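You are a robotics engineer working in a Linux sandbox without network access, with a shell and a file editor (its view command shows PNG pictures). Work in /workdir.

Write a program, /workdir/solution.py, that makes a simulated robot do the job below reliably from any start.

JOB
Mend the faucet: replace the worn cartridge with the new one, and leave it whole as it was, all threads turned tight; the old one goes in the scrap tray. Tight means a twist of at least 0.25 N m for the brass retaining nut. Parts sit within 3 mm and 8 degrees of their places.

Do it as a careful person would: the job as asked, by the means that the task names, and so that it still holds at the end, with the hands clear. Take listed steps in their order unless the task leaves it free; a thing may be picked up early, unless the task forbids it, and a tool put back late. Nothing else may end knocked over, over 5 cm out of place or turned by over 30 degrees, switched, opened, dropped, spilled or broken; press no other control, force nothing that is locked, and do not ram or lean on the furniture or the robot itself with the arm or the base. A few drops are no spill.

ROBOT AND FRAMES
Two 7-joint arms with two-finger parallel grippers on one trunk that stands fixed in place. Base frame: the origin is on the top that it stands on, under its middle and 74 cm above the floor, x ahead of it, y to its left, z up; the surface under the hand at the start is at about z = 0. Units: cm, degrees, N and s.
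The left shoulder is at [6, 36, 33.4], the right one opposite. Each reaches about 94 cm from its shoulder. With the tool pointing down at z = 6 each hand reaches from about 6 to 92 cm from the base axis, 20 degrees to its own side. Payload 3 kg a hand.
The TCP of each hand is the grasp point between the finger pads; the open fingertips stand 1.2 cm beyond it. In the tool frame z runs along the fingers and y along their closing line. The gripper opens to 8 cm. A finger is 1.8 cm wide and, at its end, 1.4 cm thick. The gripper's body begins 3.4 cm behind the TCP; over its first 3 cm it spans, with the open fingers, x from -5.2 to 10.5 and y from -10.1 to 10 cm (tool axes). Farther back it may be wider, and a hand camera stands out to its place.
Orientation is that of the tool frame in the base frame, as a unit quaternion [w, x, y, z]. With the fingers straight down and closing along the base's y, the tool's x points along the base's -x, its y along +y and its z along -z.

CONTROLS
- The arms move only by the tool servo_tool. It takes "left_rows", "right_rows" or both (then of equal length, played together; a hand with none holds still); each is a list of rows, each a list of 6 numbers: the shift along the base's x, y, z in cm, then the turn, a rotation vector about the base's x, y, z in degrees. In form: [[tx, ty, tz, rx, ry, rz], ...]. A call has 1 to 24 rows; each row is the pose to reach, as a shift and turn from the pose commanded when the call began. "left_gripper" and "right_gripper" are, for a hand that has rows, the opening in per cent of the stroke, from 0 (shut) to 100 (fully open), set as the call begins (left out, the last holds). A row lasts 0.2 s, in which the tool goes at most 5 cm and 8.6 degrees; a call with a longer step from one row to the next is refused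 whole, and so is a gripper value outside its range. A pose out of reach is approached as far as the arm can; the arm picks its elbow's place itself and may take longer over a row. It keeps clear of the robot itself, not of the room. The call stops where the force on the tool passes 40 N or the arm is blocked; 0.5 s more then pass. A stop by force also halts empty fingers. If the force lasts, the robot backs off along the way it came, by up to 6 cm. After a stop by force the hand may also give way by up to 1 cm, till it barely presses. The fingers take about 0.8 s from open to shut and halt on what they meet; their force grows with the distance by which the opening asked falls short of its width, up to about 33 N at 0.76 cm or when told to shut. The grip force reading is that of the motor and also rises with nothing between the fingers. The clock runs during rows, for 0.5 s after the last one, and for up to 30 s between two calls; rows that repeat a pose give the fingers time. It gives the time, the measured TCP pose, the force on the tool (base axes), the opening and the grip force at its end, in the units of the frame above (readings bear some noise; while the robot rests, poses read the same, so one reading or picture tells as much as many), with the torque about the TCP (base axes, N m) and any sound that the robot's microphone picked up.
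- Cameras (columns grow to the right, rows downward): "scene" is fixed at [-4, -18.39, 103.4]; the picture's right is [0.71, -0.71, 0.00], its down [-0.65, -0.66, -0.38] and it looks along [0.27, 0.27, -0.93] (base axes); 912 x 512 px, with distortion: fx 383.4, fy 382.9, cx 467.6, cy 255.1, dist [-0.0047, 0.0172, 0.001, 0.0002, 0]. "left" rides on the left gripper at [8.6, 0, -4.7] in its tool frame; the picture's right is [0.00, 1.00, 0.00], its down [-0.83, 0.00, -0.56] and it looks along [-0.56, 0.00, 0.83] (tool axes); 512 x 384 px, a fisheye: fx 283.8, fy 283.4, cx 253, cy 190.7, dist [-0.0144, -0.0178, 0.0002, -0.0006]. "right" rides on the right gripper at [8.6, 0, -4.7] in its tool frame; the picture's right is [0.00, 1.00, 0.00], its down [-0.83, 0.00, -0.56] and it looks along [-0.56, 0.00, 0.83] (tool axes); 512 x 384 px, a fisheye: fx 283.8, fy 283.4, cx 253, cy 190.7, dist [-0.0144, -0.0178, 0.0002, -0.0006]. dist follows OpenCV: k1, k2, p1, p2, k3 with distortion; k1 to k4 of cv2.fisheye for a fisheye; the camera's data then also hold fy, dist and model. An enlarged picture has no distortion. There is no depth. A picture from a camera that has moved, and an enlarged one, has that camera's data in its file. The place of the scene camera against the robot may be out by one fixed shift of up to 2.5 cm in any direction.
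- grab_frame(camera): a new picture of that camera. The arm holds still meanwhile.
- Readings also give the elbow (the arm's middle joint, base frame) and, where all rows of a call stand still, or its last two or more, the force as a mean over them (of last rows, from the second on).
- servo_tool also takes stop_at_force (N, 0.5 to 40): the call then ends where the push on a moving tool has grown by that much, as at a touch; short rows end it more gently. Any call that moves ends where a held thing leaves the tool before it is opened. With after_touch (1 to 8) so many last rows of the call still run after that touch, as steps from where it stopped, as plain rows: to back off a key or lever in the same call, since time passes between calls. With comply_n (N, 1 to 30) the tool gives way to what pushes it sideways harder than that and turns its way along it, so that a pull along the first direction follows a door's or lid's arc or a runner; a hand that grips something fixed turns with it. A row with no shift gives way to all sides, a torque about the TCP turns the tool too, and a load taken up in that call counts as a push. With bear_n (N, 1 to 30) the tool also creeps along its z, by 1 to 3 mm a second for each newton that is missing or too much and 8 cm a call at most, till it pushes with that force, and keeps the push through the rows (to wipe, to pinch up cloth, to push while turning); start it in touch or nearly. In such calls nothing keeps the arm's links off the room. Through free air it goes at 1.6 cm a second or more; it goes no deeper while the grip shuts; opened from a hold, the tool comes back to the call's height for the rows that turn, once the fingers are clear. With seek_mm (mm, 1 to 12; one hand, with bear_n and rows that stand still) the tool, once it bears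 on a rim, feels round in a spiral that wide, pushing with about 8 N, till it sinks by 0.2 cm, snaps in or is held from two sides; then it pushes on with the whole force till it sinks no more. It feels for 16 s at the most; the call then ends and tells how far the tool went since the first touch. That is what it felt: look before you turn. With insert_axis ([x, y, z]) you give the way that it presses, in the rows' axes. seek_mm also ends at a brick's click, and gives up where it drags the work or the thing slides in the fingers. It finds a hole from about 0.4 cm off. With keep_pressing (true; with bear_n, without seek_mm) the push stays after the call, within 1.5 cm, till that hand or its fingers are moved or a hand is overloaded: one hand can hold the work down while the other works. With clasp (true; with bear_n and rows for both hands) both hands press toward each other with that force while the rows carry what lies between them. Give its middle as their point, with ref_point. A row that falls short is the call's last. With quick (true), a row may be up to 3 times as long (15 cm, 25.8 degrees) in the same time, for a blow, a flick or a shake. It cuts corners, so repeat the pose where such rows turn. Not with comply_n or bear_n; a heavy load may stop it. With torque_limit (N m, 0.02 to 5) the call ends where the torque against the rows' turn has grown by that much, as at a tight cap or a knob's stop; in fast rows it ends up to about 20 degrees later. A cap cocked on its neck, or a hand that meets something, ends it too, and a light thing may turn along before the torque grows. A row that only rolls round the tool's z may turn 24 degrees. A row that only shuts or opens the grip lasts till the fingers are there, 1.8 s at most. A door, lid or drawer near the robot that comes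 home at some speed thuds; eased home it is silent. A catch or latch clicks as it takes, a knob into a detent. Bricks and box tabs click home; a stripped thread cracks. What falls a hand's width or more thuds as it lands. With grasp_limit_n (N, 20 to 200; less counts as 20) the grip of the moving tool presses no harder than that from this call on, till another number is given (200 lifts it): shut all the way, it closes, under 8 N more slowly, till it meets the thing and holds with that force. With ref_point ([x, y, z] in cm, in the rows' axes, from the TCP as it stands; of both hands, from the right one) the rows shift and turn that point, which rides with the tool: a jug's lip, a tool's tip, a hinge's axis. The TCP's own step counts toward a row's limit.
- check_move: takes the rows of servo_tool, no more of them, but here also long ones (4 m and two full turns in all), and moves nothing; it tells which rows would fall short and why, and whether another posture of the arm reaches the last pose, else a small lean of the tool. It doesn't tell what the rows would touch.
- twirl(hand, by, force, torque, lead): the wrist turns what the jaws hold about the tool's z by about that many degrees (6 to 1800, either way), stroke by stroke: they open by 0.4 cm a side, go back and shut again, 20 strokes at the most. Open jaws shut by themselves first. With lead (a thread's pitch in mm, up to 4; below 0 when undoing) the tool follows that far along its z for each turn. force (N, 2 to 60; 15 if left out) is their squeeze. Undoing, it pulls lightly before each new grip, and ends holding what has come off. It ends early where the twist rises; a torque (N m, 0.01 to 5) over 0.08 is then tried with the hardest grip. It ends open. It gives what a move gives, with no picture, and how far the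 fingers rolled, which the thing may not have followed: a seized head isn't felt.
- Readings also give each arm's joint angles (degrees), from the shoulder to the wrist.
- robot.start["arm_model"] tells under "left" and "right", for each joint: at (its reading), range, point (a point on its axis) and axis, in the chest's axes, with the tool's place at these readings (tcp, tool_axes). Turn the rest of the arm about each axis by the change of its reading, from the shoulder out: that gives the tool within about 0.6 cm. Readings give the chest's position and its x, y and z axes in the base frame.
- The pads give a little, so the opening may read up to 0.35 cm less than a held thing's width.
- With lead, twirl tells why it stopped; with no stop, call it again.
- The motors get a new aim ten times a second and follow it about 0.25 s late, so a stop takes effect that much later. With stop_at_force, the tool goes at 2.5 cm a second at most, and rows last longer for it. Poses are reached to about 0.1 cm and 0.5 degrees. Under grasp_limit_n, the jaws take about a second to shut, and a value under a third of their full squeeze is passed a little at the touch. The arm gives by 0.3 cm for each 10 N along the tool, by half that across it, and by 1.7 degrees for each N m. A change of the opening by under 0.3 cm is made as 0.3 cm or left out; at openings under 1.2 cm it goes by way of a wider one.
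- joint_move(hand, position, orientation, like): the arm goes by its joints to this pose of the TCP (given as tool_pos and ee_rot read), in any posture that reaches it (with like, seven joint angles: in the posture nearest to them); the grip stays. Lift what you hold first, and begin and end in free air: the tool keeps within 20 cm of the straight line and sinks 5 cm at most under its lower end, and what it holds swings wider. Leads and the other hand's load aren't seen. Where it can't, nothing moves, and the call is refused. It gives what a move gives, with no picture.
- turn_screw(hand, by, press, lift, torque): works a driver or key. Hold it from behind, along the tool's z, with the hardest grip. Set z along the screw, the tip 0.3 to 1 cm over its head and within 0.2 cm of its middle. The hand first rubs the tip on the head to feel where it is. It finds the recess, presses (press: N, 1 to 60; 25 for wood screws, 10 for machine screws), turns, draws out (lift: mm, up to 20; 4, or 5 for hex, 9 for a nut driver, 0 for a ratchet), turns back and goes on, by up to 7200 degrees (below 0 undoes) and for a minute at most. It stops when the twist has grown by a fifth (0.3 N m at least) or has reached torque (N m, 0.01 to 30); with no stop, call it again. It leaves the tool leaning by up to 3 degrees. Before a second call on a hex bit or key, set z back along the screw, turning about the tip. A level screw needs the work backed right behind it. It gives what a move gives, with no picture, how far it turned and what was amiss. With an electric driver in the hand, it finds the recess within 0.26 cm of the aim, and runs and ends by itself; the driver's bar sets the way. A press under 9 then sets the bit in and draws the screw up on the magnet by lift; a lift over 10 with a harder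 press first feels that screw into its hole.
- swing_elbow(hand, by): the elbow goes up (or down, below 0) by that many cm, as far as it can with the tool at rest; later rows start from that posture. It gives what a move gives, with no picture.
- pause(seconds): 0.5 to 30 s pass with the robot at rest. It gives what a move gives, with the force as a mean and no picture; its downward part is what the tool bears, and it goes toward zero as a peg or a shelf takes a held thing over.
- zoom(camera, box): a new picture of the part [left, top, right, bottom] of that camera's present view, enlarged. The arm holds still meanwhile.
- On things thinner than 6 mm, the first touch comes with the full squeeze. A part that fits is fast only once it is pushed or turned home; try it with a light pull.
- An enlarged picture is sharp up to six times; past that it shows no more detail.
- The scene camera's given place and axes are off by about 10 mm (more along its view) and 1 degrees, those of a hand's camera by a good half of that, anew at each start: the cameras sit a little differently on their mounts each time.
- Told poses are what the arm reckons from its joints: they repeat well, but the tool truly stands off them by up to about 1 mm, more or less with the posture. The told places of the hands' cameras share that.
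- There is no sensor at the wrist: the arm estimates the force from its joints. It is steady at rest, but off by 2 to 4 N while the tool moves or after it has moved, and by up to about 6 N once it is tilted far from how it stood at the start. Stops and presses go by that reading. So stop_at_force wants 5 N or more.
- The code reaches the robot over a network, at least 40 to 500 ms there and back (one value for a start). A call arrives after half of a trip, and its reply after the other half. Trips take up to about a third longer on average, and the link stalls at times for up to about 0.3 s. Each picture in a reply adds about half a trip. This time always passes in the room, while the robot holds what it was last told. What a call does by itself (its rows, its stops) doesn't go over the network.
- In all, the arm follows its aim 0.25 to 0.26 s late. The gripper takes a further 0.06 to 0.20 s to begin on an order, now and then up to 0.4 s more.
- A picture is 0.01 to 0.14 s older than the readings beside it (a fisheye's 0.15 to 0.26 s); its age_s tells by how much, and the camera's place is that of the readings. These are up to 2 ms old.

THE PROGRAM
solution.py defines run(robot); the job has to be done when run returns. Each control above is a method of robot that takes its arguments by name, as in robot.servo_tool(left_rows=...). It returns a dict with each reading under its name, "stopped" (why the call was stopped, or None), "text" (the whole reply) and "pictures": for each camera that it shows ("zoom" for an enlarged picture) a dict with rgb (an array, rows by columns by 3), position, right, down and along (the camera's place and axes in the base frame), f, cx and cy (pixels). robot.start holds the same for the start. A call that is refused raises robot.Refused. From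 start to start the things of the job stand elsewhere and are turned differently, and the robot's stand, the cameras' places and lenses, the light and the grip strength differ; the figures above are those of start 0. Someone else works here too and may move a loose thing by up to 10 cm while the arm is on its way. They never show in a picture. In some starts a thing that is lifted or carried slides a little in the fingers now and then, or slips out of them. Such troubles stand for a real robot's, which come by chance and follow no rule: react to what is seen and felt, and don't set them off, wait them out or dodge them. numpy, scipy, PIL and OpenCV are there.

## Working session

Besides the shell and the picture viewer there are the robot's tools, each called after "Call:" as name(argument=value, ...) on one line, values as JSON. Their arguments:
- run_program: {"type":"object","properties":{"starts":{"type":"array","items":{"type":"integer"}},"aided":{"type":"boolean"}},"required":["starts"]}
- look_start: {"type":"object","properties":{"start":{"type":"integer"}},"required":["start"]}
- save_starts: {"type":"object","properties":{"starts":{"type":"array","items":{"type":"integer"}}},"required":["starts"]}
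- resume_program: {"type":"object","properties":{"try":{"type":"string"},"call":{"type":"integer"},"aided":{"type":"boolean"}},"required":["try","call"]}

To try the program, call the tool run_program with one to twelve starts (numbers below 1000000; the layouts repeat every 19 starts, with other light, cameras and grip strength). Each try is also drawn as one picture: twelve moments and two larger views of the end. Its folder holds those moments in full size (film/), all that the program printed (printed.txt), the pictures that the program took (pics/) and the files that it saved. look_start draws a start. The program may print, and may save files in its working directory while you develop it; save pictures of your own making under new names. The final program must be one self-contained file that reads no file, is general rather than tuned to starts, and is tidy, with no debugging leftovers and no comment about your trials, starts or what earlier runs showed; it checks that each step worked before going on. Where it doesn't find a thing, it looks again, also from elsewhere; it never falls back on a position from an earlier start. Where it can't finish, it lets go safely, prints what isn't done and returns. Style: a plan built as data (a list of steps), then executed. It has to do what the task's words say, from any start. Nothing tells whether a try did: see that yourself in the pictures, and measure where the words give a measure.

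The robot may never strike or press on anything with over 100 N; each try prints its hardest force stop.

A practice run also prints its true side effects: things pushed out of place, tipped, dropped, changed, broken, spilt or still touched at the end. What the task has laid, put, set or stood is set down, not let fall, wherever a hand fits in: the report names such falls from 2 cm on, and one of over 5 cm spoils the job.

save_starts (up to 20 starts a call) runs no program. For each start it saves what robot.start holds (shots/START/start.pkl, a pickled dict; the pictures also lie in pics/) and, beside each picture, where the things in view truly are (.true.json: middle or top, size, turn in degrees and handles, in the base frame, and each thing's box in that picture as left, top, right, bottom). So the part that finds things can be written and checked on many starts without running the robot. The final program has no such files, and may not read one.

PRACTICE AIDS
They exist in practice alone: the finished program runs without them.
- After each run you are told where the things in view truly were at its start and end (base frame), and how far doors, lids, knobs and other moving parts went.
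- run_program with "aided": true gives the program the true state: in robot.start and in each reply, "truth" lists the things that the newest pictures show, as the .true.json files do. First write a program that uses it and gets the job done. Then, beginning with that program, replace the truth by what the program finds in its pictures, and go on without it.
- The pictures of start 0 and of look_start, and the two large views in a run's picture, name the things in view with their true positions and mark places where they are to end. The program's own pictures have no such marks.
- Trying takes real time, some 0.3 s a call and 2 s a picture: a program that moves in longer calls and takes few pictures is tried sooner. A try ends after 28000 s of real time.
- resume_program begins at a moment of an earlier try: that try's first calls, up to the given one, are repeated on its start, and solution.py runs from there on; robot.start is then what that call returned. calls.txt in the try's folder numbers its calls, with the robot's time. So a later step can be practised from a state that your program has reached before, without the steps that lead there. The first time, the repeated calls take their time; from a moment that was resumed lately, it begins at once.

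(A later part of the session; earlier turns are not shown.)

```bash
cd /workdir && cat src/a_head.py src/b_geom.py src/c_vision.py
```

```text
"""Replace the faucet's worn cartridge.

The parts are known by their shapes. The hand cameras are calibrated on the dots of the lever, every part is
found and measured in their pictures before it is gripped and again in the fingers, and every move is
checked against a model of the room and by the robot's own reach test.
"""
from collections import namedtuple
from functools import lru_cache
from itertools import islice, product

import cv2
import numpy as np
from scipy.optimize import least_squares
from scipy.spatial.transform import Rotation


# ---------------------------------------------------------------- poses and shapes (cm, degrees)

UP = np.array([0.0, 0.0, 1.0])


def vec(*values):
    return np.array(values, float)


def unit(v):
    return v / np.maximum(np.linalg.norm(v, axis=-1, keepdims=True), 1e-9)


def turn(rx=0.0, ry=0.0, rz=0.0):
    return Rotation.from_rotvec([rx, ry, rz], degrees=True).as_matrix()


def turn_of(matrix):
    return Rotation.from_matrix(matrix).as_rotvec(degrees=True)


def bearing(v):
    return float(np.degrees(np.arctan2(v[1], v[0])))


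def wrap(angle, period=360.0):
    return (angle + period / 2) % period - period / 2


class Pose:
    """A rigid placement: the place p and the matrix R of the axes."""

    def __init__(self, p=(0, 0, 0), R=None):
        self.p = np.array(p, float)
        self.R = np.eye(3) if R is None else np.array(R, float)

    def __mul__(self, other):
        return Pose(self(other.p), self.R @ other.R)

    def __call__(self, points):
        return np.asarray(points, float) @ self.R.T + self.p

    def local(self, points):
        return (np.asarray(points, float) - self.p) @ self.R

    def inverse(self):
        return Pose(-self.p @ self.R, self.R.T)

    def moved(self, shift):
        return Pose(self.p + shift, self.R)

    @property
    def yaw(self):
        return bearing(self.R[:, 0])

    @property
    def lean(self):
        return float(np.degrees(np.arccos(np.clip(self.R[2, 2], -1, 1))))


def spread(a, b, pitch):
    """Points at about the given pitch on the line from a to b, and the line's direction at each."""
    count = max(1, int(np.linalg.norm(b - a) / pitch))
    share = (np.arange(count)[:, None] + 0.5) / count
    return a + share * (b - a), np.tile(unit(b - a), (count, 1))


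def joined(pairs):
    return tuple(np.concatenate(column) for column in zip(*pairs))


class Lathe:
    """A body turned about the z axis of its frame, round or with flat sides.

    The section is the polygon of its (radius, z) corners, given anticlockwise.
    """

    def __init__(self, *section, sides=0, frame=None):
        self.corners = np.array(section, float)
        self.runs = np.roll(self.corners, -1, axis=0) - self.corners
        self.outward = unit(self.runs)[:, ::-1] * [1, -1]
        self.surface = 2 * self.corners[:, 0] + self.runs[:, 0] > 0
        self.sides, self.frame = sides, frame or Pose()

    def gap(self, points):
        """About how far the points lie outside of it (below 0: inside)."""
        q = self.frame.local(points)
        r, z = np.hypot(q[..., 0], q[..., 1]), q[..., 2]
        if self.sides:
            half = np.pi / self.sides
            r = r * np.cos(np.arctan2(q[..., 1], q[..., 0]) % (2 * half) - half) / np.cos(half)
        nearest, inside = np.full(r.shape, np.inf), np.zeros(r.shape, bool)
        for (r0, z0), (dr, dz) in zip(self.corners[self.surface], self.runs[self.surface]):
            share = np.clip(((r - r0) * dr + (z - z0) * dz) / (dr * dr + dz * dz), 0, 1)
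            nearest = np.minimum(nearest, (r - r0 - share * dr) ** 2 + (z - z0 - share * dz) ** 2)
            if dz:
                inside ^= ((z0 > z) != (z0 + dz > z)) & (r < r0 + (z - z0) * dr / dz)
        return np.where(inside, -1, 1) * np.sqrt(nearest)

    def rim(self, radius, z, pitch):
        a = np.linspace(0, 2 * np.pi, self.sides or max(8, int(2 * np.pi * radius / pitch)), endpoint=False)
        points = np.c_[radius * np.cos(a), radius * np.sin(a), np.full(len(a), z)]
        if self.sides:
            return joined(spread(c, d, pitch) for c, d in zip(points, np.roll(points, -1, axis=0)))
        return points, np.c_[-np.sin(a), np.cos(a), 0 * a]

    def edges(self, eye, pitch):
        """Points and directions of its sharp rims and of its outline as seen from the eye."""
        eye, found = self.frame.local(eye), []
        away = np.hypot(eye[0], eye[1])
        for i, ((r, z), (dr, dz)) in enumerate(zip(self.corners, self.runs)):
            if r:
                points, along = self.rim(r, z, pitch)
                sight = np.c_[points[:, :2] @ eye[:2] / r - r, eye[2] - points[:, 2]]
                before, after = self.outward[i - 1], self.outward[i]
                keep = (before @ after < 0.6) | ((sight @ before > 0) != (sight @ after > 0))
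                found.append((points[keep], along[keep]))
            level = r + dr * (eye[2] - z) / dz if self.surface[i] and dz > 0 else np.inf
            for side in (-1, 1) if abs(level) < away else ():
                a = np.arctan2(eye[1], eye[0]) + side * np.arccos(level / away)
                if self.sides:
                    a = np.round(a * self.sides / (2 * np.pi)) * 2 * np.pi / self.sides
                out = vec(np.cos(a), np.sin(a), 0)
                found.append(spread(r * out + z * UP, (r + dr) * out + (z + dz) * UP, pitch))
        points, along = joined(found)
        return self.frame(points), along @ self.frame.R.T

    def skin(self, pitch):
        """Points all over its surface."""
        rims = [self.rim(max(r, 0.01), z, pitch)[0] for corner, run in zip(self.corners[self.surface], self.runs[self.surface])
                for r, z in np.linspace(corner, corner + run, 2 + int(np.linalg.norm(run) / pitch))[:-1]]
        return self.frame(np.concatenate(rims))


def tube(z0, z1, radius, bore=0.0, **more):
    return Lathe((bore, z0), (radius, z0), (radius, z1), (bore, z1), **more)


def rod(a, b, radius):
    across = np.cross(UP, unit(b - a))
    tip = np.degrees(np.arccos(unit(b - a)[2]))
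    return tube(0, np.linalg.norm(b - a), radius, frame=Pose(a, turn(*unit(across) * tip)))


class Box:
    """A block between two corners, in a frame of its own."""

    def __init__(self, low, high, frame=None):
        low, high = vec(*low), vec(*high)
        self.half = abs(high - low) / 2
        self.frame = (frame or Pose()) * Pose((low + high) / 2)

    def gap(self, points):
        d = abs(self.frame.local(points)) - self.half
        return np.linalg.norm(np.maximum(d, 0), axis=-1) + np.minimum(d.max(axis=-1), 0)

    def edges(self, eye, pitch):
        found = []
        for axis, s, t in product(range(3), (-1, 1), (-1, 1)):
            ends = [self.frame(np.roll([e, s, t], axis) * self.half) for e in (-1, 1)]
            found.append(spread(*ends, pitch))
        return joined(found)

    def skin(self, pitch):
        grid = np.array(list(product(*(np.linspace(-h, h, 2 + int(2 * h / pitch)) for h in self.half))))
        return self.frame(grid[np.isclose(abs(grid), self.half).any(axis=1)])


class Shape:
    """Pieces that make up one rigid thing; its skin is a cloud of points on them."""

    def __init__(self, *pieces, pitch=0.6):
        self.pieces = pieces
        self.skin = np.concatenate([piece.skin(pitch) for piece in pieces])
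        self.low, self.high = self.skin.min(axis=0), self.skin.max(axis=0)


Solid = namedtuple("Solid", "shape pose")


def gap_to(solids, points, limit=5.0):
    """The distance of each point from the nearest of the solids, up to the limit."""
    gaps = np.full(np.shape(points)[:-1], float(limit))
    for shape, pose in solids:
        q = pose.local(points)
        near = ((q > shape.low - limit) & (q < shape.high + limit)).all(axis=-1)
        if near.any():
            gaps[near] = np.min([gaps[near]] + [piece.gap(q[near]) for piece in shape.pieces], axis=0)
    return gaps


def in_sight(points, eye, solids):
    """Which of the points none of the solids hides from the eye."""
    centre, seen = points.mean(axis=0), np.ones(len(points), bool)
    radius = np.linalg.norm(points - centre, axis=1).max() + 1
    steps = np.r_[np.arange(0.06, 0.7, 0.08), np.arange(0.7, 6, 0.25), np.arange(6, np.linalg.norm(eye - centre), 0.8)]
    core = centre + unit(eye - centre) * steps[:, None]
    for solid in solids:
        near = steps[gap_to([solid], core, radius) < radius]
        if len(near) and seen.any():
            rays = points[seen, None] + unit(eye - points[seen])[:, None] * near[:, None]
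            seen[seen] = (gap_to([solid], rays, 0.05) > -0.015).all(axis=1)
    return seen


def grid(span, step):
    """The points of a square grid about the origin, as rows of x, y and 0."""
    line = np.arange(-round(span / step), round(span / step) + 1) * step
    return np.stack([*np.meshgrid(line, line), np.zeros((len(line), len(line)))], axis=-1).reshape(-1, 3)


# ---------------------------------------------------------------- pictures

def camera_of(picture):
    return Pose(picture["position"], np.c_[picture["right"], picture["down"], picture["along"]])


class View:
    """A picture with its camera; mount is the camera's true pose in the frame of its told one."""

    def __init__(self, picture, mount=None, grey=(0, 0), fingers=()):
        self.picture, self.told = picture, camera_of(picture)
        self.pose = self.told * (mount or Pose())
        self.rgb = np.asarray(picture["rgb"])
        self.size = vec(self.rgb.shape[1], self.rgb.shape[0])
        self.f = vec(picture["f"], picture.get("fy", picture["f"]))
        self.centre = vec(picture["cx"], picture["cy"])
        self.fisheye = picture.get("model") == "fisheye"
        self.dist = picture.get("dist")
        self.grey, self.fingers = vec(*grey), list(fingers)
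        self.tones, self.grains = {}, {}

    def bend(self, angle):
        return angle * np.polyval([*self.dist[::-1], 1], angle * angle)

    def project(self, points):
        c = self.pose.local(points)
        if self.fisheye:
            off = np.maximum(np.hypot(c[..., 0], c[..., 1]), 1e-9)
            scale = self.bend(np.minimum(np.arctan2(off, c[..., 2]), 1.5)) / off
        else:
            scale = 1 / np.maximum(c[..., 2], 1e-3)
        return c[..., :2] * scale[..., None] * self.f + self.centre

    def cast(self, pixels, z):
        """The points at height z that the pixels show."""
        d = (np.asarray(pixels, float) - self.centre) / self.f
        if self.fisheye:
            off = np.maximum(np.linalg.norm(d, axis=-1, keepdims=True), 1e-9)
            angles = np.linspace(0, 1.4, 141)
            d = d * np.tan(np.interp(off, self.bend(angles), angles)) / off
        rays = np.concatenate([d, np.ones_like(d[..., :1])], axis=-1) @ self.pose.R.T
        return self.pose.p + rays * (z - self.pose.p[2]) / np.minimum(rays[..., 2:], -0.05)

    def shows(self, pixels, margin=4):
        off = abs(pixels - (self.size - 1) / 2)
        inside = (off[..., 0] < self.size[0] / 2 - margin) & (off[..., 1] < self.size[1] / 2 - margin)
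        return inside & (np.hypot(off[..., 0], off[..., 1]) < 280) if self.fisheye else inside

    def scale(self, point):
        """Pixels per cm at that point."""
        c = self.pose.local(point)
        return self.f[0] / max(np.linalg.norm(c) if self.fisheye else c[2], 1.0)

    def tone(self, blur):
        """The smoothed picture on a logarithmic scale, on which shade leaves the contrasts as they are."""
        if blur not in self.tones:
            self.tones[blur] = np.log(cv2.GaussianBlur(self.rgb.astype(np.float32), (0, 0), blur) + 25)
        return self.tones[blur]

    def chroma(self):
        tone = self.tone(1.0)
        return tone[..., ::2] - tone[..., 1:2] - self.grey

    def tinted(self, colour):
        """Where the picture has that colour."""
        chroma = self.chroma()
        share = chroma @ unit(vec(*colour))
        return (share > 0.4 * np.hypot(*colour)) & (share > 0.87 * np.linalg.norm(chroma, axis=-1))

    def grain(self, blur):
        """The edges at that coarseness: strength up to 1, with their direction as the doubled angle."""
        if blur not in self.grains:
            down, across = np.gradient(self.tone(blur) * blur, axis=(0, 1))
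            doubled = np.stack([(across ** 2 - down ** 2).sum(axis=-1), 2 * (across * down).sum(axis=-1)], axis=-1)
            self.grains[blur] = doubled / (np.linalg.norm(doubled, axis=-1, keepdims=True) + 0.035 ** 2)
        return self.grains[blur]


def sample(image, pixels):
    """The image's values at the pixels, which come as rows by columns by 2."""
    return cv2.remap(image, pixels.astype(np.float32), None, cv2.INTER_LINEAR, borderMode=cv2.BORDER_REPLICATE)


def outline(solid, view, pitch, others=()):
    """The edges of the solid that the view's camera sees: points and directions in the base frame."""
    shape, pose = solid
    points, along = joined(piece.edges(pose.local(view.pose.p), pitch) for piece in shape.pieces)
    seen = in_sight(pose(points), view.pose.p, [solid, *others])
    return pose(points[seen]), along[seen] @ pose.R.T


def edge_normals(view, points, along):
    pixels = view.project(points)
    tangent = unit(view.project(points + 0.02 * along) - pixels)
    return pixels, np.stack([-tangent[..., 1], tangent[..., 0]], axis=-1)


def find_edges(view, pixels, normals, reach):
    """How far along its normal the picture's edge lies from each pixel, and how clear it is, up to 1."""
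    offsets = np.arange(-np.ceil(reach) - 2, np.ceil(reach) + 3)
    tangents = normals[:, ::-1] * [1, -1]
    line = pixels[:, None] + offsets[:, None] * normals[:, None]
    lines = [sample(view.tone(1.0), line + side * tangents[:, None]) for side in (-3, -1.5, 0, 1.5, 3)]
    profile = sum(lines) / len(lines)
    slope = np.linalg.norm(profile[:, 2:] - profile[:, :-2], axis=-1) / 2
    aslant = np.linalg.norm(lines[3] - lines[1], axis=-1)[:, 2:-2] / 3
    left, mid, right = slope[:, :-2], slope[:, 1:-1], slope[:, 2:]
    clear = np.where((mid >= left) & (mid > right), np.maximum(mid - aslant, 0), 0)
    merit = np.minimum(clear, 0.04 + 0.2 * clear) * np.exp(-0.5 * (offsets[2:-2] / reach) ** 2)
    best = np.argmax(merit, axis=1)[:, None]
    left, mid, right, clear = (np.take_along_axis(a, best, 1)[:, 0] for a in (left, mid, right, clear))
    nudge = np.clip(0.5 * (left - right) / np.minimum(left - 2 * mid + right, -1e-9), -0.5, 0.5)
    return offsets[2:-2][best[:, 0]] + nudge, np.clip((clear - 0.005) / 0.02, 0, 1)


def rate(views, solid, shifts, step, others=()):
    """How well the edges in the views agree with those of the solid, at each of the shifts."""
    total, counted, due = np.zeros(len(shifts)), np.zeros(len(shifts)), 0
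    for view in views:
        points, along = outline(solid, view, 2.5 * step, others)
        if len(points):
            normals = edge_normals(view, points, along)[1]
            doubled = np.c_[normals[:, 0] ** 2 - normals[:, 1] ** 2, 2 * normals[:, 0] * normals[:, 1]]
            pixels = view.project(points + shifts[:, None])
            blur = max(1.0, np.round(0.4 * step * view.scale(points[0])))
            shown = view.shows(pixels)
            total += (np.einsum("spk,pk->sp", sample(view.grain(blur), pixels), doubled) * shown).sum(axis=1)
            counted += shown.sum(axis=1)
            due = max(due, 0.8 * len(points))
    return total / np.maximum(counted, max(due, 1))


def search(views, shape, bundles, step, others=(), keep=4):
    """The likeliest poses of the shape; each bundle is a pose with the shifts from it that are to be tried."""
    found = []
    for pose, shifts in bundles:
        ratings = rate(views, Solid(shape, pose), shifts, step, others)
        found.append((ratings.max(), pose.moved(shifts[ratings.argmax()])))
    return [pose for _, pose in sorted(found, key=lambda item: -item[0])[:keep]]


Match = namedtuple("Match", "pose support")


def fit(views, solid, doubt, others=(), reach=0.3, axes=None):
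    """Lay the solid's edges onto those in the views; support is the share of them that the views bear out.

    Doubt is how far its pose may be off: in cm along and in degrees about each of the axes.
    """
    shape, guess = solid
    axes = np.eye(3) if axes is None else axes
    pivot = guess((shape.low + shape.high) / 2 * [0, 0, 1])
    pitch = np.linalg.norm(shape.high - shape.low) / 50

    def motion(change):
        rotation = turn(*(axes @ change[3:]))
        return Pose(pivot + axes @ change[:3] - rotation @ pivot, rotation)

    change, support = np.zeros(6), 0.0
    nudges = [motion(row) for row in np.eye(6) * 0.01]
    for window in reach * np.array([1, 0.7, 0.5, 0.35, 0.25, 0.18, 0.15]):
        slopes, misses, weights, backing = [], [], [], []
        for view in views:
            points, along = outline(Solid(shape, motion(change) * guess), view, pitch, [*others, *view.fingers])
            shown = view.shows(view.project(points))
            if shown.any():
                points, scale = points[shown], view.scale(pivot)
                pixels, normals = edge_normals(view, points, along[shown])
                width = max(2.5, window * scale)
                miss, clear = find_edges(view, pixels, normals, width)
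                slopes.append(np.stack([((view.project(nudge(points)) - pixels) * normals).sum(axis=1)
                                        for nudge in nudges], axis=1) / (0.01 * scale))
                misses.append(miss / scale)
                weights.append(clear / (1 + (2.5 * miss / width) ** 2) / np.hypot(0.04, 2 / scale) ** 2)
                backing.append(clear * (abs(miss) < max(1.5, 0.2 * reach * scale)))
        if sum(map(len, misses)) < 12:
            return Match(guess, 0.0)
        slopes, misses, weights, backing = map(np.concatenate, (slopes, misses, weights, backing))
        prior = np.diag(1 / np.square(doubt))
        change += np.linalg.solve(slopes.T * weights @ slopes + prior, slopes.T @ (weights * misses) - prior @ change)
        support = backing.sum() / (len(backing) + 5)
    return Match(motion(change) * guess, support)


def colour_share(views, solid, colour, others=()):
    """The share of the solid's first piece that has that colour, as far as the views show it."""
    hits = []
    for view in views:
        points = solid.pose(solid.shape.pieces[0].skin(0.5))
        pixels = view.project(points[in_sight(points, view.pose.p, [solid, *others, *view.fingers])])
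        columns, rows = np.round(pixels[view.shows(pixels)]).astype(int).T
        hits.extend(view.tinted(colour)[rows, columns])
    return np.mean(hits) if hits else 0.0
```

```bash
cd /workdir && cat src/d_things.py src/e_arm.py
```

```text
# ---------------------------------------------------------------- the things
# A part's frame has its origin in the middle of its underside and, once it is seated, the faucet's axes.

RED, BLUE, GREEN = (0.83, -0.11), (-0.29, 0.31), (-0.59, -0.53)
BRASS, BROWN, WOOD = (0.24, -0.55), (0.26, -0.3), (0.18, -0.33)

LEVER = Shape(Lathe((0, 0), (1.9, 0), (1.9, 1.85), (1.82, 2.08), (1.6, 2.2), (0, 2.2)),
              Box((-8.4, -0.62, 1.3), (-1.7, 0.62, 2.15)),
              *(tube(2.1, 2.21, 0.275, frame=Pose((0, y, 0))) for y in (-0.6, 0.6)))
DOME = Shape(Lathe((2.75, 0), (3.0, 0), (3.0, 2.17), (2.85, 2.55), (2.5, 2.9), (2.0, 3.1), (1.33, 3.1), (1.33, 2.8),
                   (2.0, 2.8), (2.75, 2.2)))
NUT = Shape(Lathe((2.3, 0), (2.63, 0), (2.63, 2.5), (1.3, 2.5), (1.3, 2.1), (2.3, 2.1), sides=12))
RING = Shape(tube(0, 1.0, 1.82, 1.22))
TAB = Box((-2.15, -0.25, 1.75), (-1.6, 0.25, 2.3))
CARTRIDGE = Shape(tube(0, 2.6, 1.76), tube(2.6, 4.7, 1.16), Box((-0.5, -0.5, 4.7), (0.5, 0.5, 6.8)), TAB)
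BLOCK = Box((-4.75, -7.5, 0), (4.75, 7.5, 2))
FAUCET = Shape(BLOCK, tube(2, 2.4, 3.4), tube(2.4, 8.3, 2.5), rod(vec(0, 0, 6.5), vec(8.1, -20.1, 10.7), 1.1),
               Box((-1, -9.5, 0), (1, 9.5, 0.4)))
BARREL = Shape(tube(8.3, 10.9, 2.25, 1.82), Box((-2.23, -0.35, 10.2), (-1.8, 0.35, 10.9)))
TRAY_FLOOR = Box((-5, -6, 0), (5, 6, 0.4))
TRAY = Shape(TRAY_FLOOR, *(Box((5 * s, -6, 0), (4.7 * s, 6, 3)) for s in (-1, 1)),
             *(Box((-5, 6 * s, 0), (5, 5.7 * s, 3)) for s in (-1, 1)))
PAGE = Pose((-9.65, 0, 0), turn(ry=30))
LEAFLET = Shape(Box((0, -21, 0), (0.02, 21, 30.6), PAGE), pitch=3)
ROUND_LEAFLET = Shape(Box((-0.7, -22, -1), (5, 22, 31.5), PAGE), Box((0, -22, 0), (10.5, 22, 18)), pitch=9)
WALLS = Shape(Box((48, -80, 0), (70, 80, 120)), Box((-50, 61, 0), (70, 80, 120)), pitch=99)
DOTS_HEIGHT, DOTS_APART, DOT_AREA = 16.1, 1.2, 0.24
THREAD_PITCH_MM = 1.5

UPRIGHT, ON_SIDE, UPSIDE_DOWN = turn(), turn(rx=90), turn(rx=180)

# z: the TCP's height on the upright part; middle: where to hold it otherwise; flats: the turns that the
# fingers may have about it, if it isn't round there; shoulder: the height of a wider piece below.
Grip = namedtuple("Grip", "z middle width flats shoulder", defaults=(None, 0))
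STEM, NECK = Grip(6.1, 5.9, 1.0, (0, 90, 180, 270), 4.7), Grip(4.0, 3.7, 2.3, None, 2.6)

# repeat: the turn after which it looks the same (0: round); ways: how it can lie; seat: its height in the faucet;
# mouth: the height at which it meets the close fit; guide: the thing that it is lined up with.
Kind = namedtuple("Kind", "shape colour repeat ways seat mouth guide grips", defaults=(None,) * 4)
KINDS = {
    "lever": Kind(LEVER, None, 360, (UPRIGHT, UPSIDE_DOWN, ON_SIDE, ON_SIDE.T), 13.9, 15.3, "new cartridge",
                  [Grip(1.4, 0.9, 3.8, (180, 210, 150, 0, 30, 330))]),
    "dome": Kind(DOME, None, 0, (UPRIGHT, UPSIDE_DOWN, ON_SIDE), 10.4, 12.5, "nut", [Grip(1.8, 1.1, 6.0)]),
    "nut": Kind(NUT, BRASS, 30, (UPRIGHT, UPSIDE_DOWN, ON_SIDE @ turn(rz=15)), 10.0, 11.2, "barrel",
                [Grip(2.2, 1.2, 5.15, range(15, 360, 30))]),
    "ring": Kind(RING, GREEN, 0, (UPRIGHT, ON_SIDE), 11.1, 13.2, "new cartridge", [Grip(1.42, 0.5, 3.6)]),
    "worn cartridge": Kind(CARTRIDGE, BROWN, 360, (UPRIGHT, turn(ry=90)), 8.5, 10.9, "barrel", [STEM, NECK]),
    "new cartridge": Kind(CARTRIDGE, BLUE, 360, (UPRIGHT, turn(ry=90)), 8.5, 10.9, "barrel", [STEM, NECK]),
    "faucet": Kind(FAUCET, WOOD, 360, (UPRIGHT,)),
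    "barrel": Kind(BARREL, BRASS, 360, (UPRIGHT,)),
    "tray": Kind(TRAY, RED, 180, (UPRIGHT,)),
    "leaflet": Kind(LEAFLET, None, 360, (UPRIGHT,)),
}
STACK = ("worn cartridge", "ring", "nut", "dome", "lever")


def middle_of(shape):
    return (shape.low + shape.high) / 2 * UP


def resting(shape, R):
    """The shape turned by R, with its middle over the origin and its lowest point at height 0."""
    return Pose(-R @ middle_of(shape) * [1, 1, 0] - UP * (shape.skin @ R[2]).min(), R)


def rests(kind, way, step):
    """The poses of a thing that lies that way, turned in steps that move its ends by about the given one."""
    pose = resting(kind.shape, way)
    period = kind.repeat if abs(way[2, 2]) > 0.5 else 360
    radius = np.linalg.norm(pose(kind.shape.skin)[:, :2], axis=1).max()
    count = max(1, int(np.ceil(np.radians(period) * radius / (3 * step))))
    return [Pose(R=turn(rz=period * k / count)) * pose for k in range(count)]


class Room:
    """What stands on the bench, as far as it is known, and the robot's own fixed parts."""

    def __init__(self, head):
        foot = Shape(tube(0, 7, 4.5), Box((-13, -2.8, 6.5), (7.4, 2.8, 9.2)), pitch=3)
        pole = Shape(rod(vec(0, 0, 9), vec(*head), 2.0), pitch=3)
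        base = Shape(Box((-15, -9, 0), (7.2, 9, 2.5)), tube(0, 40, 7), pitch=3)
        self.fixed = [Solid(shape, Pose()) for shape in (foot, pole)]
        self.fixed += [Solid(base, Pose((6, y, 0))) for y in (-36, 36)]
        self.poses = {}

    def solid(self, name):
        return Solid(ROUND_LEAFLET if name == "leaflet" else KINDS[name].shape, self.poses[name])

    def solids(self, *without):
        walls = [Solid(WALLS, Pose(self.poses["faucet"].p))] if "faucet" in self.poses else []
        return self.fixed + walls + [self.solid(name) for name in self.poses if name not in without]

    def middle(self, name):
        return self.poses[name](middle_of(KINDS[name].shape))

    def ground(self, places):
        """The height of what a part would lie on at each place."""
        heights = np.zeros(len(places))
        for name, slab in (("faucet", BLOCK), ("tray", TRAY_FLOOR)):
            if name in self.poses:
                over = slab.gap(self.poses[name].local(places) * [1, 1, 0] + 0.2 * UP) < 0
                heights[over] = 2 * slab.half[2]
        return heights

    def seat(self, name):
        return self.poses["faucet"].moved(KINDS[name].seat * UP)

    def on_faucet(self, name):
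        offset = self.middle(name) - self.poses["faucet"].p
        return np.hypot(*offset[:2]) < 2.5 and offset[2] > 8

    def in_tray(self, name):
        points = self.poses["tray"].local(self.poses[name](KINDS[name].shape.skin))
        return (abs(points[:, :2]) < TRAY_FLOOR.half[:2] + 0.3).all() and points[:, 2].min() < 1.2


# ---------------------------------------------------------------- the arms

DOWN = turn(ry=180)
HIGH = 38.0
HAND = Shape(Box((-1.9, -10.1, -5.5), (1.9, 10.1, -3.5)), Box((-3.0, -10.3, -10.4), (3.0, 10.3, -5.5)),
             Box((7.6, -1.4, -7.8), (10.7, 1.4, -4.2)), Box((3, -0.6, -9.8), (8, 0.6, -6)),
             Box((-5.2, -1.8, -8.8), (-3, 1.8, -4.7)), pitch=1.0)
WRIST = Shape(tube(-28, -10.4, 5.0), Box((-3.3, -9.5, -16), (3.3, 9.5, -10.4)), pitch=2.0)
FOREARM = Shape(tube(-5.5, 12.5, 5, frame=Pose(R=turn(rx=-90))), Box((-4.5, -3, -28), (4.5, 11, 0)), pitch=3)
ELBOW = Shape(tube(-11, 11, 6.5, frame=Pose(R=turn(rx=90))), pitch=4)

# Each link as its offset across and its length along the arm; the ranges of the joints, less a margin.
UPPER_ARM, LOWER_ARM, TOOL_LINK = (8.25, 31.6), (-8.25, 38.4), (-8.8, 20.7)
LOWEST, HIGHEST = vec(-158, -94, -158, 40, -150, -28, -202), vec(158, 94, 158, 171, 150, 172, 112)
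CM_PER_DEGREE = vec(1.0, 1.0, 1.0, 0.8, 0.4, 0.5, 0.25)


class Setback(Exception):
    """Something didn't go as it should; the step may be tried again."""


@lru_cache(maxsize=None)
def fingers(width):
    return Shape(*(box for s in (-1, 1) for box in (
        Box((-0.9, s * width / 2, -0.8), (0.9, s * (width / 2 + 1.4), 1.2)),
        Box((-1.1, s * (width / 2 + 0.8), -3.5), (1.1, s * (width / 2 + 2.6), -0.8)))))


def tilt_between(a, b):
    """The shortest turn from the direction a to the direction b, as a rotation vector."""
    return unit(np.cross(a, b)) * np.degrees(np.arccos(np.clip(a @ b, -1, 1)))


def corner(a, b, opposite):
    """The angle between two sides of a triangle, in radians."""
    return np.arccos(np.clip((a * a + b * b - opposite * opposite) / (2 * a * b), -1, 1))


def dense(way, step, degrees=8.0):
    """The poses after the way's first one, on straight lines through its others, in steps no longer than given."""
    poses = []
    for a, b in zip(way, way[1:]):
        shift, swing = b.p - a.p, turn_of(b.R @ a.R.T)
        count = max(1, int(np.ceil(max(np.linalg.norm(shift) / step, np.linalg.norm(swing) / degrees))))
        poses += [Pose(a.p + share * shift, turn(*(share * swing)) @ a.R) for share in np.arange(1, count + 1) / count]
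    return poses


class Arm:
    """One arm with its gripper and camera. It keeps its pose, and the pose of what it holds in the tool frame."""

    def __init__(self, robot, side):
        self.robot, self.side = robot, side
        self.sign = 1 if side == "right" else -1
        self.shoulder = vec(6, -36 * self.sign, 33.4)
        self.rest = Pose((45, -46 if side == "right" else 38, HIGH + 2), turn(rz=45 * self.sign) @ DOWN)
        self.wide = View(robot.start["pictures"][side])
        self.mount, self.grey, self.lenses = Pose(), (0, 0), []
        self.held = self.grasp = self.gripped = self.exit = None
        self.read(robot.start)
        self.pose = self.measured
        self.place_lens(self.wide.told)

    def read(self, reply):
        self.reply = reply
        self.width, self.angles = reply[self.side + "_width"], vec(*reply[self.side + "_joint angles"])
        w, x, y, z = reply[self.side + "_ee_rot"]
        self.measured = Pose(reply[self.side + "_tool_pos"], Rotation.from_quat([x, y, z, w]).as_matrix())

    def place_lens(self, told):
        """Average the camera's told place on the tool; from it, a picture tells the tool's pose without noise."""
        self.lenses.append(self.measured.inverse() * told)
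        self.lens = Pose(np.mean([lens.p for lens in self.lenses], axis=0),
                         Rotation.from_matrix([lens.R for lens in self.lenses]).mean().as_matrix())

    def look(self, point=None, radius=None):
        """A picture, once the arm has settled; with a point, an enlarged one of what lies within the radius about it."""
        self.order(self.robot.pause, seconds=0.5)
        if point is None:
            picture = self.robot.grab_frame(camera=self.side)["pictures"][self.side]
        else:
            self.wide.pose = self.pose * self.lens * self.mount
            half = np.clip(radius * self.wide.scale(point), 43, 180)
            centre = np.clip(self.wide.project(point), half, self.wide.size - 1 - half)
            box = np.r_[centre - half, centre + half].tolist()
            picture = self.robot.zoom(camera=self.side, box=box)["pictures"]["zoom"]
        self.place_lens(camera_of(picture))
        self.pose = camera_of(picture) * self.lens.inverse()
        own = [Solid(fingers(round(self.width, 1)), self.pose), Solid(Shape(HAND.pieces[0], pitch=9), self.pose)]
        return View(picture, self.mount, self.grey, own + ([self.load()] if self.held else []))

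    def load(self):
        return Solid(KINDS[self.held].shape, self.pose * self.grasp)

    def holds(self):
        return self.held is not None and self.width > self.gripped - 0.5

    def links(self, angles):
        """The frames of the elbow, of the forearm at the wrist, and of the tool at these joint angles."""
        j1, j2, j3, j4, j5, j6, j7 = angles * self.sign ** np.arange(1, 8)
        upper_arm = Pose(self.shoulder, turn(rz=j1) @ turn(ry=j2) @ turn(rz=j3))
        elbow = upper_arm * Pose((UPPER_ARM[0], 0, UPPER_ARM[1]), turn(ry=j4))
        wrist = elbow * Pose((LOWER_ARM[0], 0, LOWER_ARM[1]), turn(rz=j5))
        return elbow, wrist, wrist * Pose(R=turn(ry=j6)) * Pose((TOOL_LINK[0], 0, TOOL_LINK[1]), turn(rz=j7))

    def joints(self, pose):
        """The joint angles that reach the pose with the elbow on top, or None. The last joint's range is scanned."""
        j7 = np.radians(np.arange(LOWEST[6], HIGHEST[6]))
        cos, sin = np.cos(j7)[:, None], self.sign * np.sin(j7)[:, None]
        x6, y6, z6 = cos * pose.R[:, 0] - sin * pose.R[:, 1], sin * pose.R[:, 0] + cos * pose.R[:, 1], pose.R[:, 2]
        out = pose.p - TOOL_LINK[0] * x6 - TOOL_LINK[1] * z6 - self.shoulder
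        span, upper, lower = np.linalg.norm(out, axis=1), np.hypot(*UPPER_ARM), np.hypot(*LOWER_ARM)
        j1, slope = np.arctan2(out[:, 1], out[:, 0]), np.arccos(out[:, 2] / span)
        j2 = slope - corner(span, upper, lower) - np.arctan2(*UPPER_ARM)
        j24 = slope + corner(span, lower, upper) - np.arctan2(*LOWER_ARM)
        y4 = np.c_[-np.sin(j1), np.cos(j1), 0 * j1]
        z4 = np.c_[np.cos(j1) * np.sin(j24), np.sin(j1) * np.sin(j24), np.cos(j24)]
        j5 = np.arctan2((np.cross(y4, y6) * z4).sum(axis=1), (y4 * y6).sum(axis=1))
        j6 = np.arctan2(-(x6 * z4).sum(axis=1), z4 @ z6)
        angles = np.degrees(np.c_[self.sign * j1, j2, 0 * j1, j24 - j2, self.sign * j5, j6, j7])
        skew = (y6 * z4).sum(axis=1)
        fits = (skew[:-1] * skew[1:] <= 0) & ((angles >= LOWEST) & (angles <= HIGHEST)).all(axis=1)[:-1]
        return min(angles[:-1][fits], key=lambda found: abs(found[4]), default=None)

    def strain(self, pose):
        """How awkward the pose is for the arm: 0 if it is easy, infinite if it is out of reach."""
        angles = self.joints(pose)
        if angles is None:
            return np.inf
        margins = np.minimum(angles - LOWEST, HIGHEST - angles)
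        return max(0, 12 - margins[3]) / 3 + max(0, 45 - margins[6]) / 20 + max(0, abs(angles[4]) - 60) / 20

    def swing(self, pose):
        """How far the joint that has to turn most is from the pose."""
        angles = self.joints(pose)
        return np.inf if angles is None else abs(angles - self.angles).max()

    def body(self, frames, width, load=None):
        """Points on the arm with its links at these frames, and on the load, which is a solid in the tool frame."""
        elbow, wrist, tool = frames
        cloud = [fingers(round(width, 1)).skin, HAND.skin, WRIST.skin] + ([load.pose(load.shape.skin)] if load else [])
        return np.r_[tool(np.concatenate(cloud)), wrist(FOREARM.skin * [1, self.sign, 1]), elbow(ELBOW.skin)]

    def body_at(self, pose, width):
        angles = self.joints(pose)
        return None if angles is None else self.body((*self.links(angles)[:2], pose), width)

    def passage(self, stations, step):
        """The frames of the links as the joints go from station to station, about every step cm, or None."""
        ends = [self.angles if pose is self.pose else self.joints(pose) for pose in stations]
        if any(end is None for end in ends):
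            return None
        return [self.links(angles) for a, b in zip(ends, ends[1:])
                for angles in np.linspace(a, b, 2 + int(np.max(abs(b - a) * CM_PER_DEGREE) / step))[1:]]

    def at_rest(self):
        """The resting arm as a solid."""
        points = [self.shoulder, *(frame.p for frame in self.links(self.joints(self.rest)))]
        return Solid(Shape(*(rod(a, b, 10) for a, b in zip(points, points[1:])), pitch=9), Pose())

    def rows(self, poses):
        rows, swing = [], np.zeros(3)
        for pose in poses:
            short = turn_of(pose.R @ self.pose.R.T)
            long = short - 360 * unit(short)
            swing = short if np.linalg.norm(short - swing) <= np.linalg.norm(long - swing) else long
            rows.append(np.r_[pose.p - self.pose.p, swing].tolist())
        return {self.side + "_rows": rows}

    def reaches(self, stations):
        """Whether the robot itself finds room for the arm all the way through the stations."""
        poses = [tool for _, _, tool in self.passage([self.pose, *stations], 22)]
        poses = poses[::-1 - len(poses) // 25][::-1]
        try:
            return "every row is in reach" in self.robot.check_move(**self.rows(poses))["text"]
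        except self.robot.Refused:
            return False

    def order(self, control, **arguments):
        """Call one of the robot's controls and take the pose from its readings."""
        try:
            self.read(control(**arguments))
        except self.robot.Refused as refusal:
            raise Setback(f"the robot refused: {refusal}") from refusal
        self.pose = self.measured
        if self.held and not self.holds():
            raise Setback(f"the {self.held} slipped out of the fingers")
        return self.reply

    def move(self, way, step=2.0, touch=None):
        """Follow the way. With touch (N), stop at a contact, and tell whether there was one."""
        poses = dense([self.pose, *way, way[-1]], step)
        guard = {"stop_at_force": touch} if touch else {}
        for first in range(0, len(poses), 22):
            rows = poses[first:first + 22]
            stopped = self.order(self.robot.servo_tool, **self.rows(rows), **guard)["stopped"]
            if stopped and touch:
                return True
            miss = self.measured.inverse() * rows[-1]
            if stopped or np.linalg.norm(miss.p) > 1.0 or np.linalg.norm(turn_of(miss.R)) > 4:
                raise Setback(f"the {self.side} arm fell short: {stopped or 'out of reach'}")
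            self.pose = rows[-1]
        return False

    def sweep(self, pose):
        """Go to the pose by the joints, so that the arm ends with its elbow on top."""
        x, y, z, w = Rotation.from_matrix(pose.R).as_quat().tolist()
        stopped = self.order(self.robot.joint_move, hand=self.side, position=pose.p.tolist(),
                             orientation=[w, x, y, z], like=self.joints(pose).tolist())["stopped"]
        if stopped:
            raise Setback(f"the {self.side} arm was stopped on its way: {stopped}")

    def open(self, width):
        """Set the opening; 0 shuts the fingers on what lies between them."""
        pose = self.pose
        self.order(self.robot.servo_tool, **self.rows([pose]), **{self.side + "_gripper": min(100.0, width * 12.5)})
        self.pose = pose

    def press(self, force, seek=None):
        """Push down with that force; with seek (mm), feel round for the hole first."""
        options = {"seek_mm": seek, "insert_axis": [0, 0, -1]} if seek else {}
        return self.order(self.robot.servo_tool, **self.rows([self.pose] * 8), bear_n=force, **options)
```

```bash
cd /workdir && cat src/f_routes.py src/g_eyes.py
```

```text
# ---------------------------------------------------------------- ways through the room

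ROOMY, WIDE, NARROW = 2.4, 1.1, 0.25


class Pilot:
    """Leads one arm at a time through the room, while the other one rests at its side."""

    def __init__(self, robot, room):
        self.room = room
        self.arms = [Arm(robot, side) for side in ("right", "left")]
        self.neighbour = dict(zip(self.arms, (arm.at_rest() for arm in reversed(self.arms))))

    def clearance(self, arm, points, *without):
        """How near the points of an arm come to anything; none at all counts as touching."""
        if points is None:
            return 0.0
        return min(gap_to([self.neighbour[arm], *self.room.solids(*without)], points, 2.5).min(), points[:, 2].min() + 0.13)

    def route(self, arm, start, goal, width, load=None):
        """The stations of a way that keeps clear of everything, if need be by way of the middle; or None."""
        way = self.hop(arm, start, goal, width, load)
        if way is None:
            middle = Pose(self.room.poses["faucet"].p + vec(4, 0, 28), turn(rz=90 * arm.sign) @ DOWN)
            first = self.hop(arm, start, middle, width, load)
            second = first and self.hop(arm, middle, goal, width, load)
            way = second and first + second
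        return way

    def hop(self, arm, start, goal, width, load):
        """The stations of a low way up, across and down, or None."""
        def gap(stations):
            frames = arm.passage(stations, 2.0)
            return self.clearance(arm, frames and np.concatenate([arm.body(links, width, load) for links in frames]))

        best, way = WIDE - 0.3, None
        for height in (0, *np.arange(min(start.p[2], goal.p[2]) + 3, HIGH, 4), HIGH):
            ends = [pose.moved((height - pose.p[2]) * UP) if height > pose.p[2] + 0.5 else pose for pose in (start, goal)]
            across = gap(ends)
            if across > best + 0.1 and gap([ends[1], goal]) > WIDE - 0.3:
                best, way = across, [pose for pose in dict.fromkeys([*ends, goal]) if pose is not start]
            if best > ROOMY - 0.1:
                break
        return way

    def shaft(self, arm, pose, width, name, grasp):
        """The pose in free air from which the hand goes straight in to that one, or None if there is no room.

        On one of the two ways the fingers are open, and on the other they bring the part along.
        """
        shape = KINDS[name].shape
        around = [Solid(shape, pose * grasp)]
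        threaded = np.linalg.norm((pose * grasp).p[:2] - self.room.poses["faucet"].p[:2]) < 2.5
        for out in [UP] + ([] if threaded or pose.R[2, 2] < -0.97 else [-pose.R[:, 2]]):
            for rise in np.arange(0, 24, 1.0):
                here = pose.moved(rise * out)
                hand = arm.body_at(here, width)
                gap = self.clearance(arm, hand, name)
                carried = gap_to(self.room.solids(name), (here * grasp)(shape.skin), 2.5).min()
                if gap < NARROW or gap_to(around, hand).min() < 0.15 or (carried < -0.4 and not threaded):
                    break
                if rise >= 4 and min(gap, carried, gap_to(around, hand).min()) > WIDE:
                    return here
        return None

    def use(self, arm):
        if arm is not self.arm:
            self.withdraw()
            self.arm = arm

    def withdraw(self):
        if np.linalg.norm(self.arm.pose.p - self.arm.rest.p) > 1 and not self.travel(self.arm.rest):
            raise Setback(f"the {self.arm.side} arm finds no way back")

    def travel(self, goal):
        """Go to the goal if there is a way that the arm can follow; tell whether it went."""
        arm = self.arm
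        load = Solid(KINDS[arm.held].shape, arm.grasp) if arm.held else None
        way = self.route(arm, arm.pose, goal, arm.width, load)
        if way is None or not arm.reaches(way):
            return False
        for station in way:
            arm.sweep(station)
        return True

    def viewpoint(self, arm, point, distance, slant, yaw):
        """The upright tool pose whose camera sees the point from that distance and slant, on the side set by yaw."""
        R = turn(rz=yaw) @ DOWN
        eye = point + distance * turn(rz=yaw) @ turn(ry=-slant) @ UP
        return Pose(eye - R @ arm.lens.p, R)

    def face(self, point, distance, slant, name=None, unlike=()):
        """Bring a camera to see the point, from another side than the poses in unlike; tell whether one got there."""
        choices = []
        for arm, further, yaw in product(self.arms, (0, 8, 16), range(0, 360, 30)):
            pose = self.viewpoint(arm, point, distance + further, slant, yaw)
            alike = sum(np.linalg.norm(turn_of(pose.R @ other.R.T)) < 80 for other in unlike)
            choices.append((arm.strain(pose) + arm.swing(pose) / 120 + further / 3 + 3 * (arm is not self.arm) + 6 * alike, arm, pose))
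        targets = point + grid(1.5, 1.5)
        targets = targets[gap_to(self.room.solids(name), targets) > 0.1]
        for cost, arm, pose in sorted(choices, key=lambda choice: choice[0]):
            if cost == np.inf or self.clearance(arm, arm.body_at(pose, arm.width)) < WIDE:
                continue
            if not len(targets) or in_sight(targets, (pose * arm.lens).p, self.room.solids(name)).mean() > 0.75:
                self.use(arm)
                if self.travel(pose):
                    return True
        return False


# ---------------------------------------------------------------- finding and measuring

STANDING = (1.0, 1.0, 0.05, 0.5, 0.5, 10)
LEVEL = (1.0, 1.0, 0.01, 0.03, 0.03, 10)
ANYHOW = (1.0, 1.0, 0.3, 6, 6, 10)
IN_FINGERS = (0.4, 0.08, 0.4, 1.5, 6, 3)
SURE = 0.55

# The tool's yaw, its height over the lever's dots, and its shift along its own x and y.
CALIBRATION = ((90, 9, -4, 4), (90, 9, 2, -4), (90, 3.5, 0, 0), (150, 4, 0, 0), (210, 4, 0, 0), (190, 18, -3, 0),
               (90, 18, 0, 0), (-10, 18, -3, 0), (-30, 4, 0, 0), (30, 4, 0, 0))


def find_dots(view, near):
    """The pixels of the lever's red dot and of its blue one, or None."""
    blobs = []
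    for colour in (vec(*RED) * 0.6, BLUE):
        blobs.append([])
        contours = cv2.findContours(view.tinted(colour).astype(np.uint8), cv2.RETR_LIST, cv2.CHAIN_APPROX_NONE)[0]
        for contour in contours:
            rim = view.cast(contour[:, 0], DOTS_HEIGHT)[:, :2].astype(np.float32)
            moments = cv2.moments(rim)
            if 0.5 < moments["m00"] / DOT_AREA < 1.7 and cv2.minEnclosingCircle(rim)[1] < 0.4:
                blobs[-1].append(vec(moments["m10"] / moments["m00"], moments["m01"] / moments["m00"], DOTS_HEIGHT))
    pairs = [np.array(pair) for pair in product(*blobs) if abs(np.linalg.norm(pair[0] - pair[1]) - DOTS_APART) < 0.2]
    return view.project(min(pairs, key=lambda pair: np.linalg.norm(pair.mean(axis=0) - near))) if pairs else None


class Eyes:
    """Finds things with the hand cameras and enters them into the room."""

    def __init__(self, pilot):
        self.pilot, self.room = pilot, pilot.room

    def judge(self, views, name, guesses, doubt, reach, axes=None):
        """The best fit from any of the guesses; one of the wrong colour has no support."""
        kind, others = KINDS[name], self.room.solids(name)
        best = Match(None, 0.0)
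        for guess in guesses:
            match = fit(views, Solid(kind.shape, guess), doubt, others, reach, axes)
            if match.support > best.support and (
                    kind.colour is None or colour_share(views, Solid(kind.shape, match.pose), kind.colour, others) > 0.4):
                best = match
        return best

    def spot(self, views, name, centre, span, step, ways=None):
        """The best match for a thing that lies on the bench within the span of the centre."""
        kind, others = KINDS[name], self.room.solids(name)
        places = centre * [1, 1, 0] + grid(span, step)
        places[:, 2] = self.room.ground(places) * bool(kind.grips)
        likely = np.zeros(len(places), bool)
        for view in views:
            pixels = view.project(places + middle_of(kind.shape) * bool(kind.grips))
            signs = view.tinted(kind.colour) if kind.colour else np.linalg.norm(view.grain(2.0), axis=-1) > 0.5
            size = 1 + int(np.ptp(kind.shape.skin[:, 1]) * view.scale(centre))
            likely |= view.shows(pixels) & (sample(cv2.blur(signs * 1.0, (size, size)), pixels[None])[0] > 0.1)
        places = places[likely & (gap_to(others, places + 1.5 * UP) > 0.4)]
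        tiles = np.unique(np.c_[(places - centre)[:, :2] / (24 * step), places[:, 2]].round(), axis=0, return_inverse=True)[1]
        best = Match(None, 0.0)
        for way in ways or kind.ways:
            bundles = [(rest.moved(tile.mean(axis=0)), tile - tile.mean(axis=0))
                       for tile in (places[tiles.ravel() == k] for k in np.unique(tiles)) for rest in rests(kind, way, step)]
            guesses = search(views, kind.shape, bundles, step, others)
            match = self.judge(views, name, guesses, ANYHOW if kind.grips else STANDING, 2 * step)
            best = max(best, match, key=lambda found: found.support)
        return best

    def spot_on_faucet(self, views, name):
        """The best match for a part that sits on the faucet, home or not."""
        kind = KINDS[name]
        shifts = np.concatenate([grid(0.4, 0.2) + z * UP for z in np.arange(0, 15.5 - kind.seat, 0.2)])
        bundles = [(Pose(self.room.seat(name).p, rest.R), shifts) for rest in rests(kind, UPRIGHT, 0.3)]
        guesses = search(views, kind.shape, bundles, 0.2, self.room.solids(name))
        return self.judge(views, name, guesses, (0.3, 0.3, 0.5, 12, 12, 10), 0.6)

    def views_of(self, point, radius, name, slants=(12, 35)):
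        """Enlarged pictures of the point from different sides."""
        views, stations = [], []
        for slant in slants:
            if self.pilot.face(point, 20, slant, name, stations):
                stations.append(self.pilot.arm.pose)
                views.append(self.pilot.arm.look(point, radius))
        return views

    def inspect(self, name, point):
        """Look closely for the part at that point; enter it and tell whether it is there."""
        kind = KINDS[name]
        views = self.views_of(point, np.linalg.norm(kind.shape.skin - middle_of(kind.shape), axis=1).max() + 2.5, name)
        if not views:
            return False
        match = self.spot_on_faucet(views, name) if point[2] > 8 else self.spot(views, name, point, 2.0, 0.2)
        if match.support < SURE:
            return False
        pose = match.pose
        if kind.shape is CARTRIDGE and pose.lean < 30:
            def tab_rating(guess):
                hiding = [Solid(CARTRIDGE, guess), *self.room.solids(name)]
                return sum(rate([view], Solid(Shape(TAB), guess), np.zeros((1, 3)), 0.03, hiding)[0] for view in views)
            pose = max((pose * Pose(R=turn(rz=quarter)) for quarter in range(0, 360, 90)), key=tab_rating)
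        self.room.poses[name] = pose
        return True

    def locate(self, name, last_seen):
        """Look for a part where it was seen last, then farther and farther off, then all over again from new sides."""
        self.room.poses.pop(name, None)
        axis = self.room.poses["faucet"].p
        if np.linalg.norm((last_seen - axis)[:2]) < 6 and last_seen[2] > 8:
            if self.inspect(name, axis + (KINDS[name].seat + 2) * UP):
                return
        aims = [aim for aim in vec(28, -6, 0) + grid(44, 22) if 0 < aim[0] < 66 and -66 < aim[1] < 50]
        aims = [last_seen * [1, 1, 0]] * 3 + sorted(aims, key=lambda aim: np.linalg.norm(aim - last_seen)) * 2
        stations = {}
        for aim in aims:
            before = stations.setdefault(tuple(aim), [])
            if self.pilot.face(aim + 2 * UP, 32, 25, name, before):
                before.append(self.pilot.arm.pose)
                match = self.spot([self.pilot.arm.look(aim, 16)], name, aim, 15, 0.35)
                if match.support > 0.7 * SURE and self.inspect(name, match.pose(middle_of(KINDS[name].shape))):
                    return
        raise Setback(f"the {name} is nowhere to be seen")

    def check(self, name):
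        """Measure a part at rest anew from where the hand stands; tell whether it is still about there."""
        kind, pose = KINDS[name], self.room.poses[name]
        view = self.pilot.arm.look(self.room.middle(name), 5.0)
        guesses = search([view], kind.shape, [(pose, grid(1.2, 0.12))], 0.12, self.room.solids(name) + view.fingers)
        doubt = LEVEL if pose.lean < 2 else (1.0, 1.0, 0.1, 3, 3, 10)
        match = self.judge([view], name, [pose, *guesses], doubt, 0.3)
        if match.support > SURE:
            self.room.poses[name] = match.pose
        return match.support > SURE

    def measure_load(self, guide=None):
        """Measure how the held part sits in the fingers, and the guide below it, if one is named."""
        arm = self.pilot.arm
        shape, pose = arm.load()
        view = arm.look(pose(middle_of(shape) * 0.5), 5.5)
        hiding = view.fingers.pop()
        shifts = grid(1.0, 0.1)[:, [0, 2, 1]] @ arm.pose.R.T
        bundles = [(arm.pose * Pose(R=turn(ry=pitch)) * arm.grasp, shifts) for pitch in (-24, -16, -8, 0, 8, 16, 24)]
        guesses = [hiding.pose] + search([view], shape, bundles, 0.1, view.fingers, keep=2)
        match = self.judge([view], arm.held, guesses, IN_FINGERS, 0.3, arm.pose.R)
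        if match.support < 0.8 * SURE:
            raise Setback(f"the {arm.held} can't be made out in the fingers")
        arm.grasp = arm.pose.inverse() * match.pose
        if guide:
            view.fingers.append(arm.load())
            match = self.judge([view], guide, [self.room.poses[guide]], (0.1, 0.1, 0.03, 0.3, 0.3, 1.5), 0.25)
            return match.pose if match.support > SURE else None
        return None

    def calibrate(self):
        """Find the true place of the working arm's camera from many views of the two dots on the lever."""
        arm, near, sightings = self.pilot.arm, self.room.poses["faucet"].p + DOTS_HEIGHT * UP, []
        for yaw, height, x, y in CALIBRATION:
            R = turn(rz=arm.sign * yaw) @ DOWN
            pose = Pose(near + height * UP + R @ vec(x, y, 0), R)
            if arm.strain(pose) < np.inf and self.pilot.travel(pose):
                view = arm.look(near, 3.0)
                dots = find_dots(view, near)
                if dots is not None:
                    sightings.append((view, dots))
        if len(sightings) < 5:
            raise Setback(f"the {arm.side} camera doesn't see the dots of the lever")

        def misses(values):
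            dots = values[6:].reshape(2, 3)
            errors = [0.02 * values[:3], 0.01 * values[3:6], [dots[:, 2].mean() - DOTS_HEIGHT]]
            for view, pixels in sightings:
                view.pose = view.told * Pose(values[:3], turn(*values[3:6]))
                errors.append((view.project(dots) - pixels).ravel() / view.scale(near))
            return np.concatenate(errors)

        first = np.r_[np.zeros(6), sightings[0][0].cast(sightings[0][1], DOTS_HEIGHT).ravel()]
        result = least_squares(misses, first, loss="soft_l1", f_scale=0.05)
        if np.median(abs(result.fun)) > 0.05:
            raise Setback(f"the views of the {arm.side} camera don't agree")
        arm.mount = Pose(result.x[:3], turn(*result.x[3:6]))
        return [View(view.picture, arm.mount, arm.grey, view.fingers) for view, _ in sightings]
```

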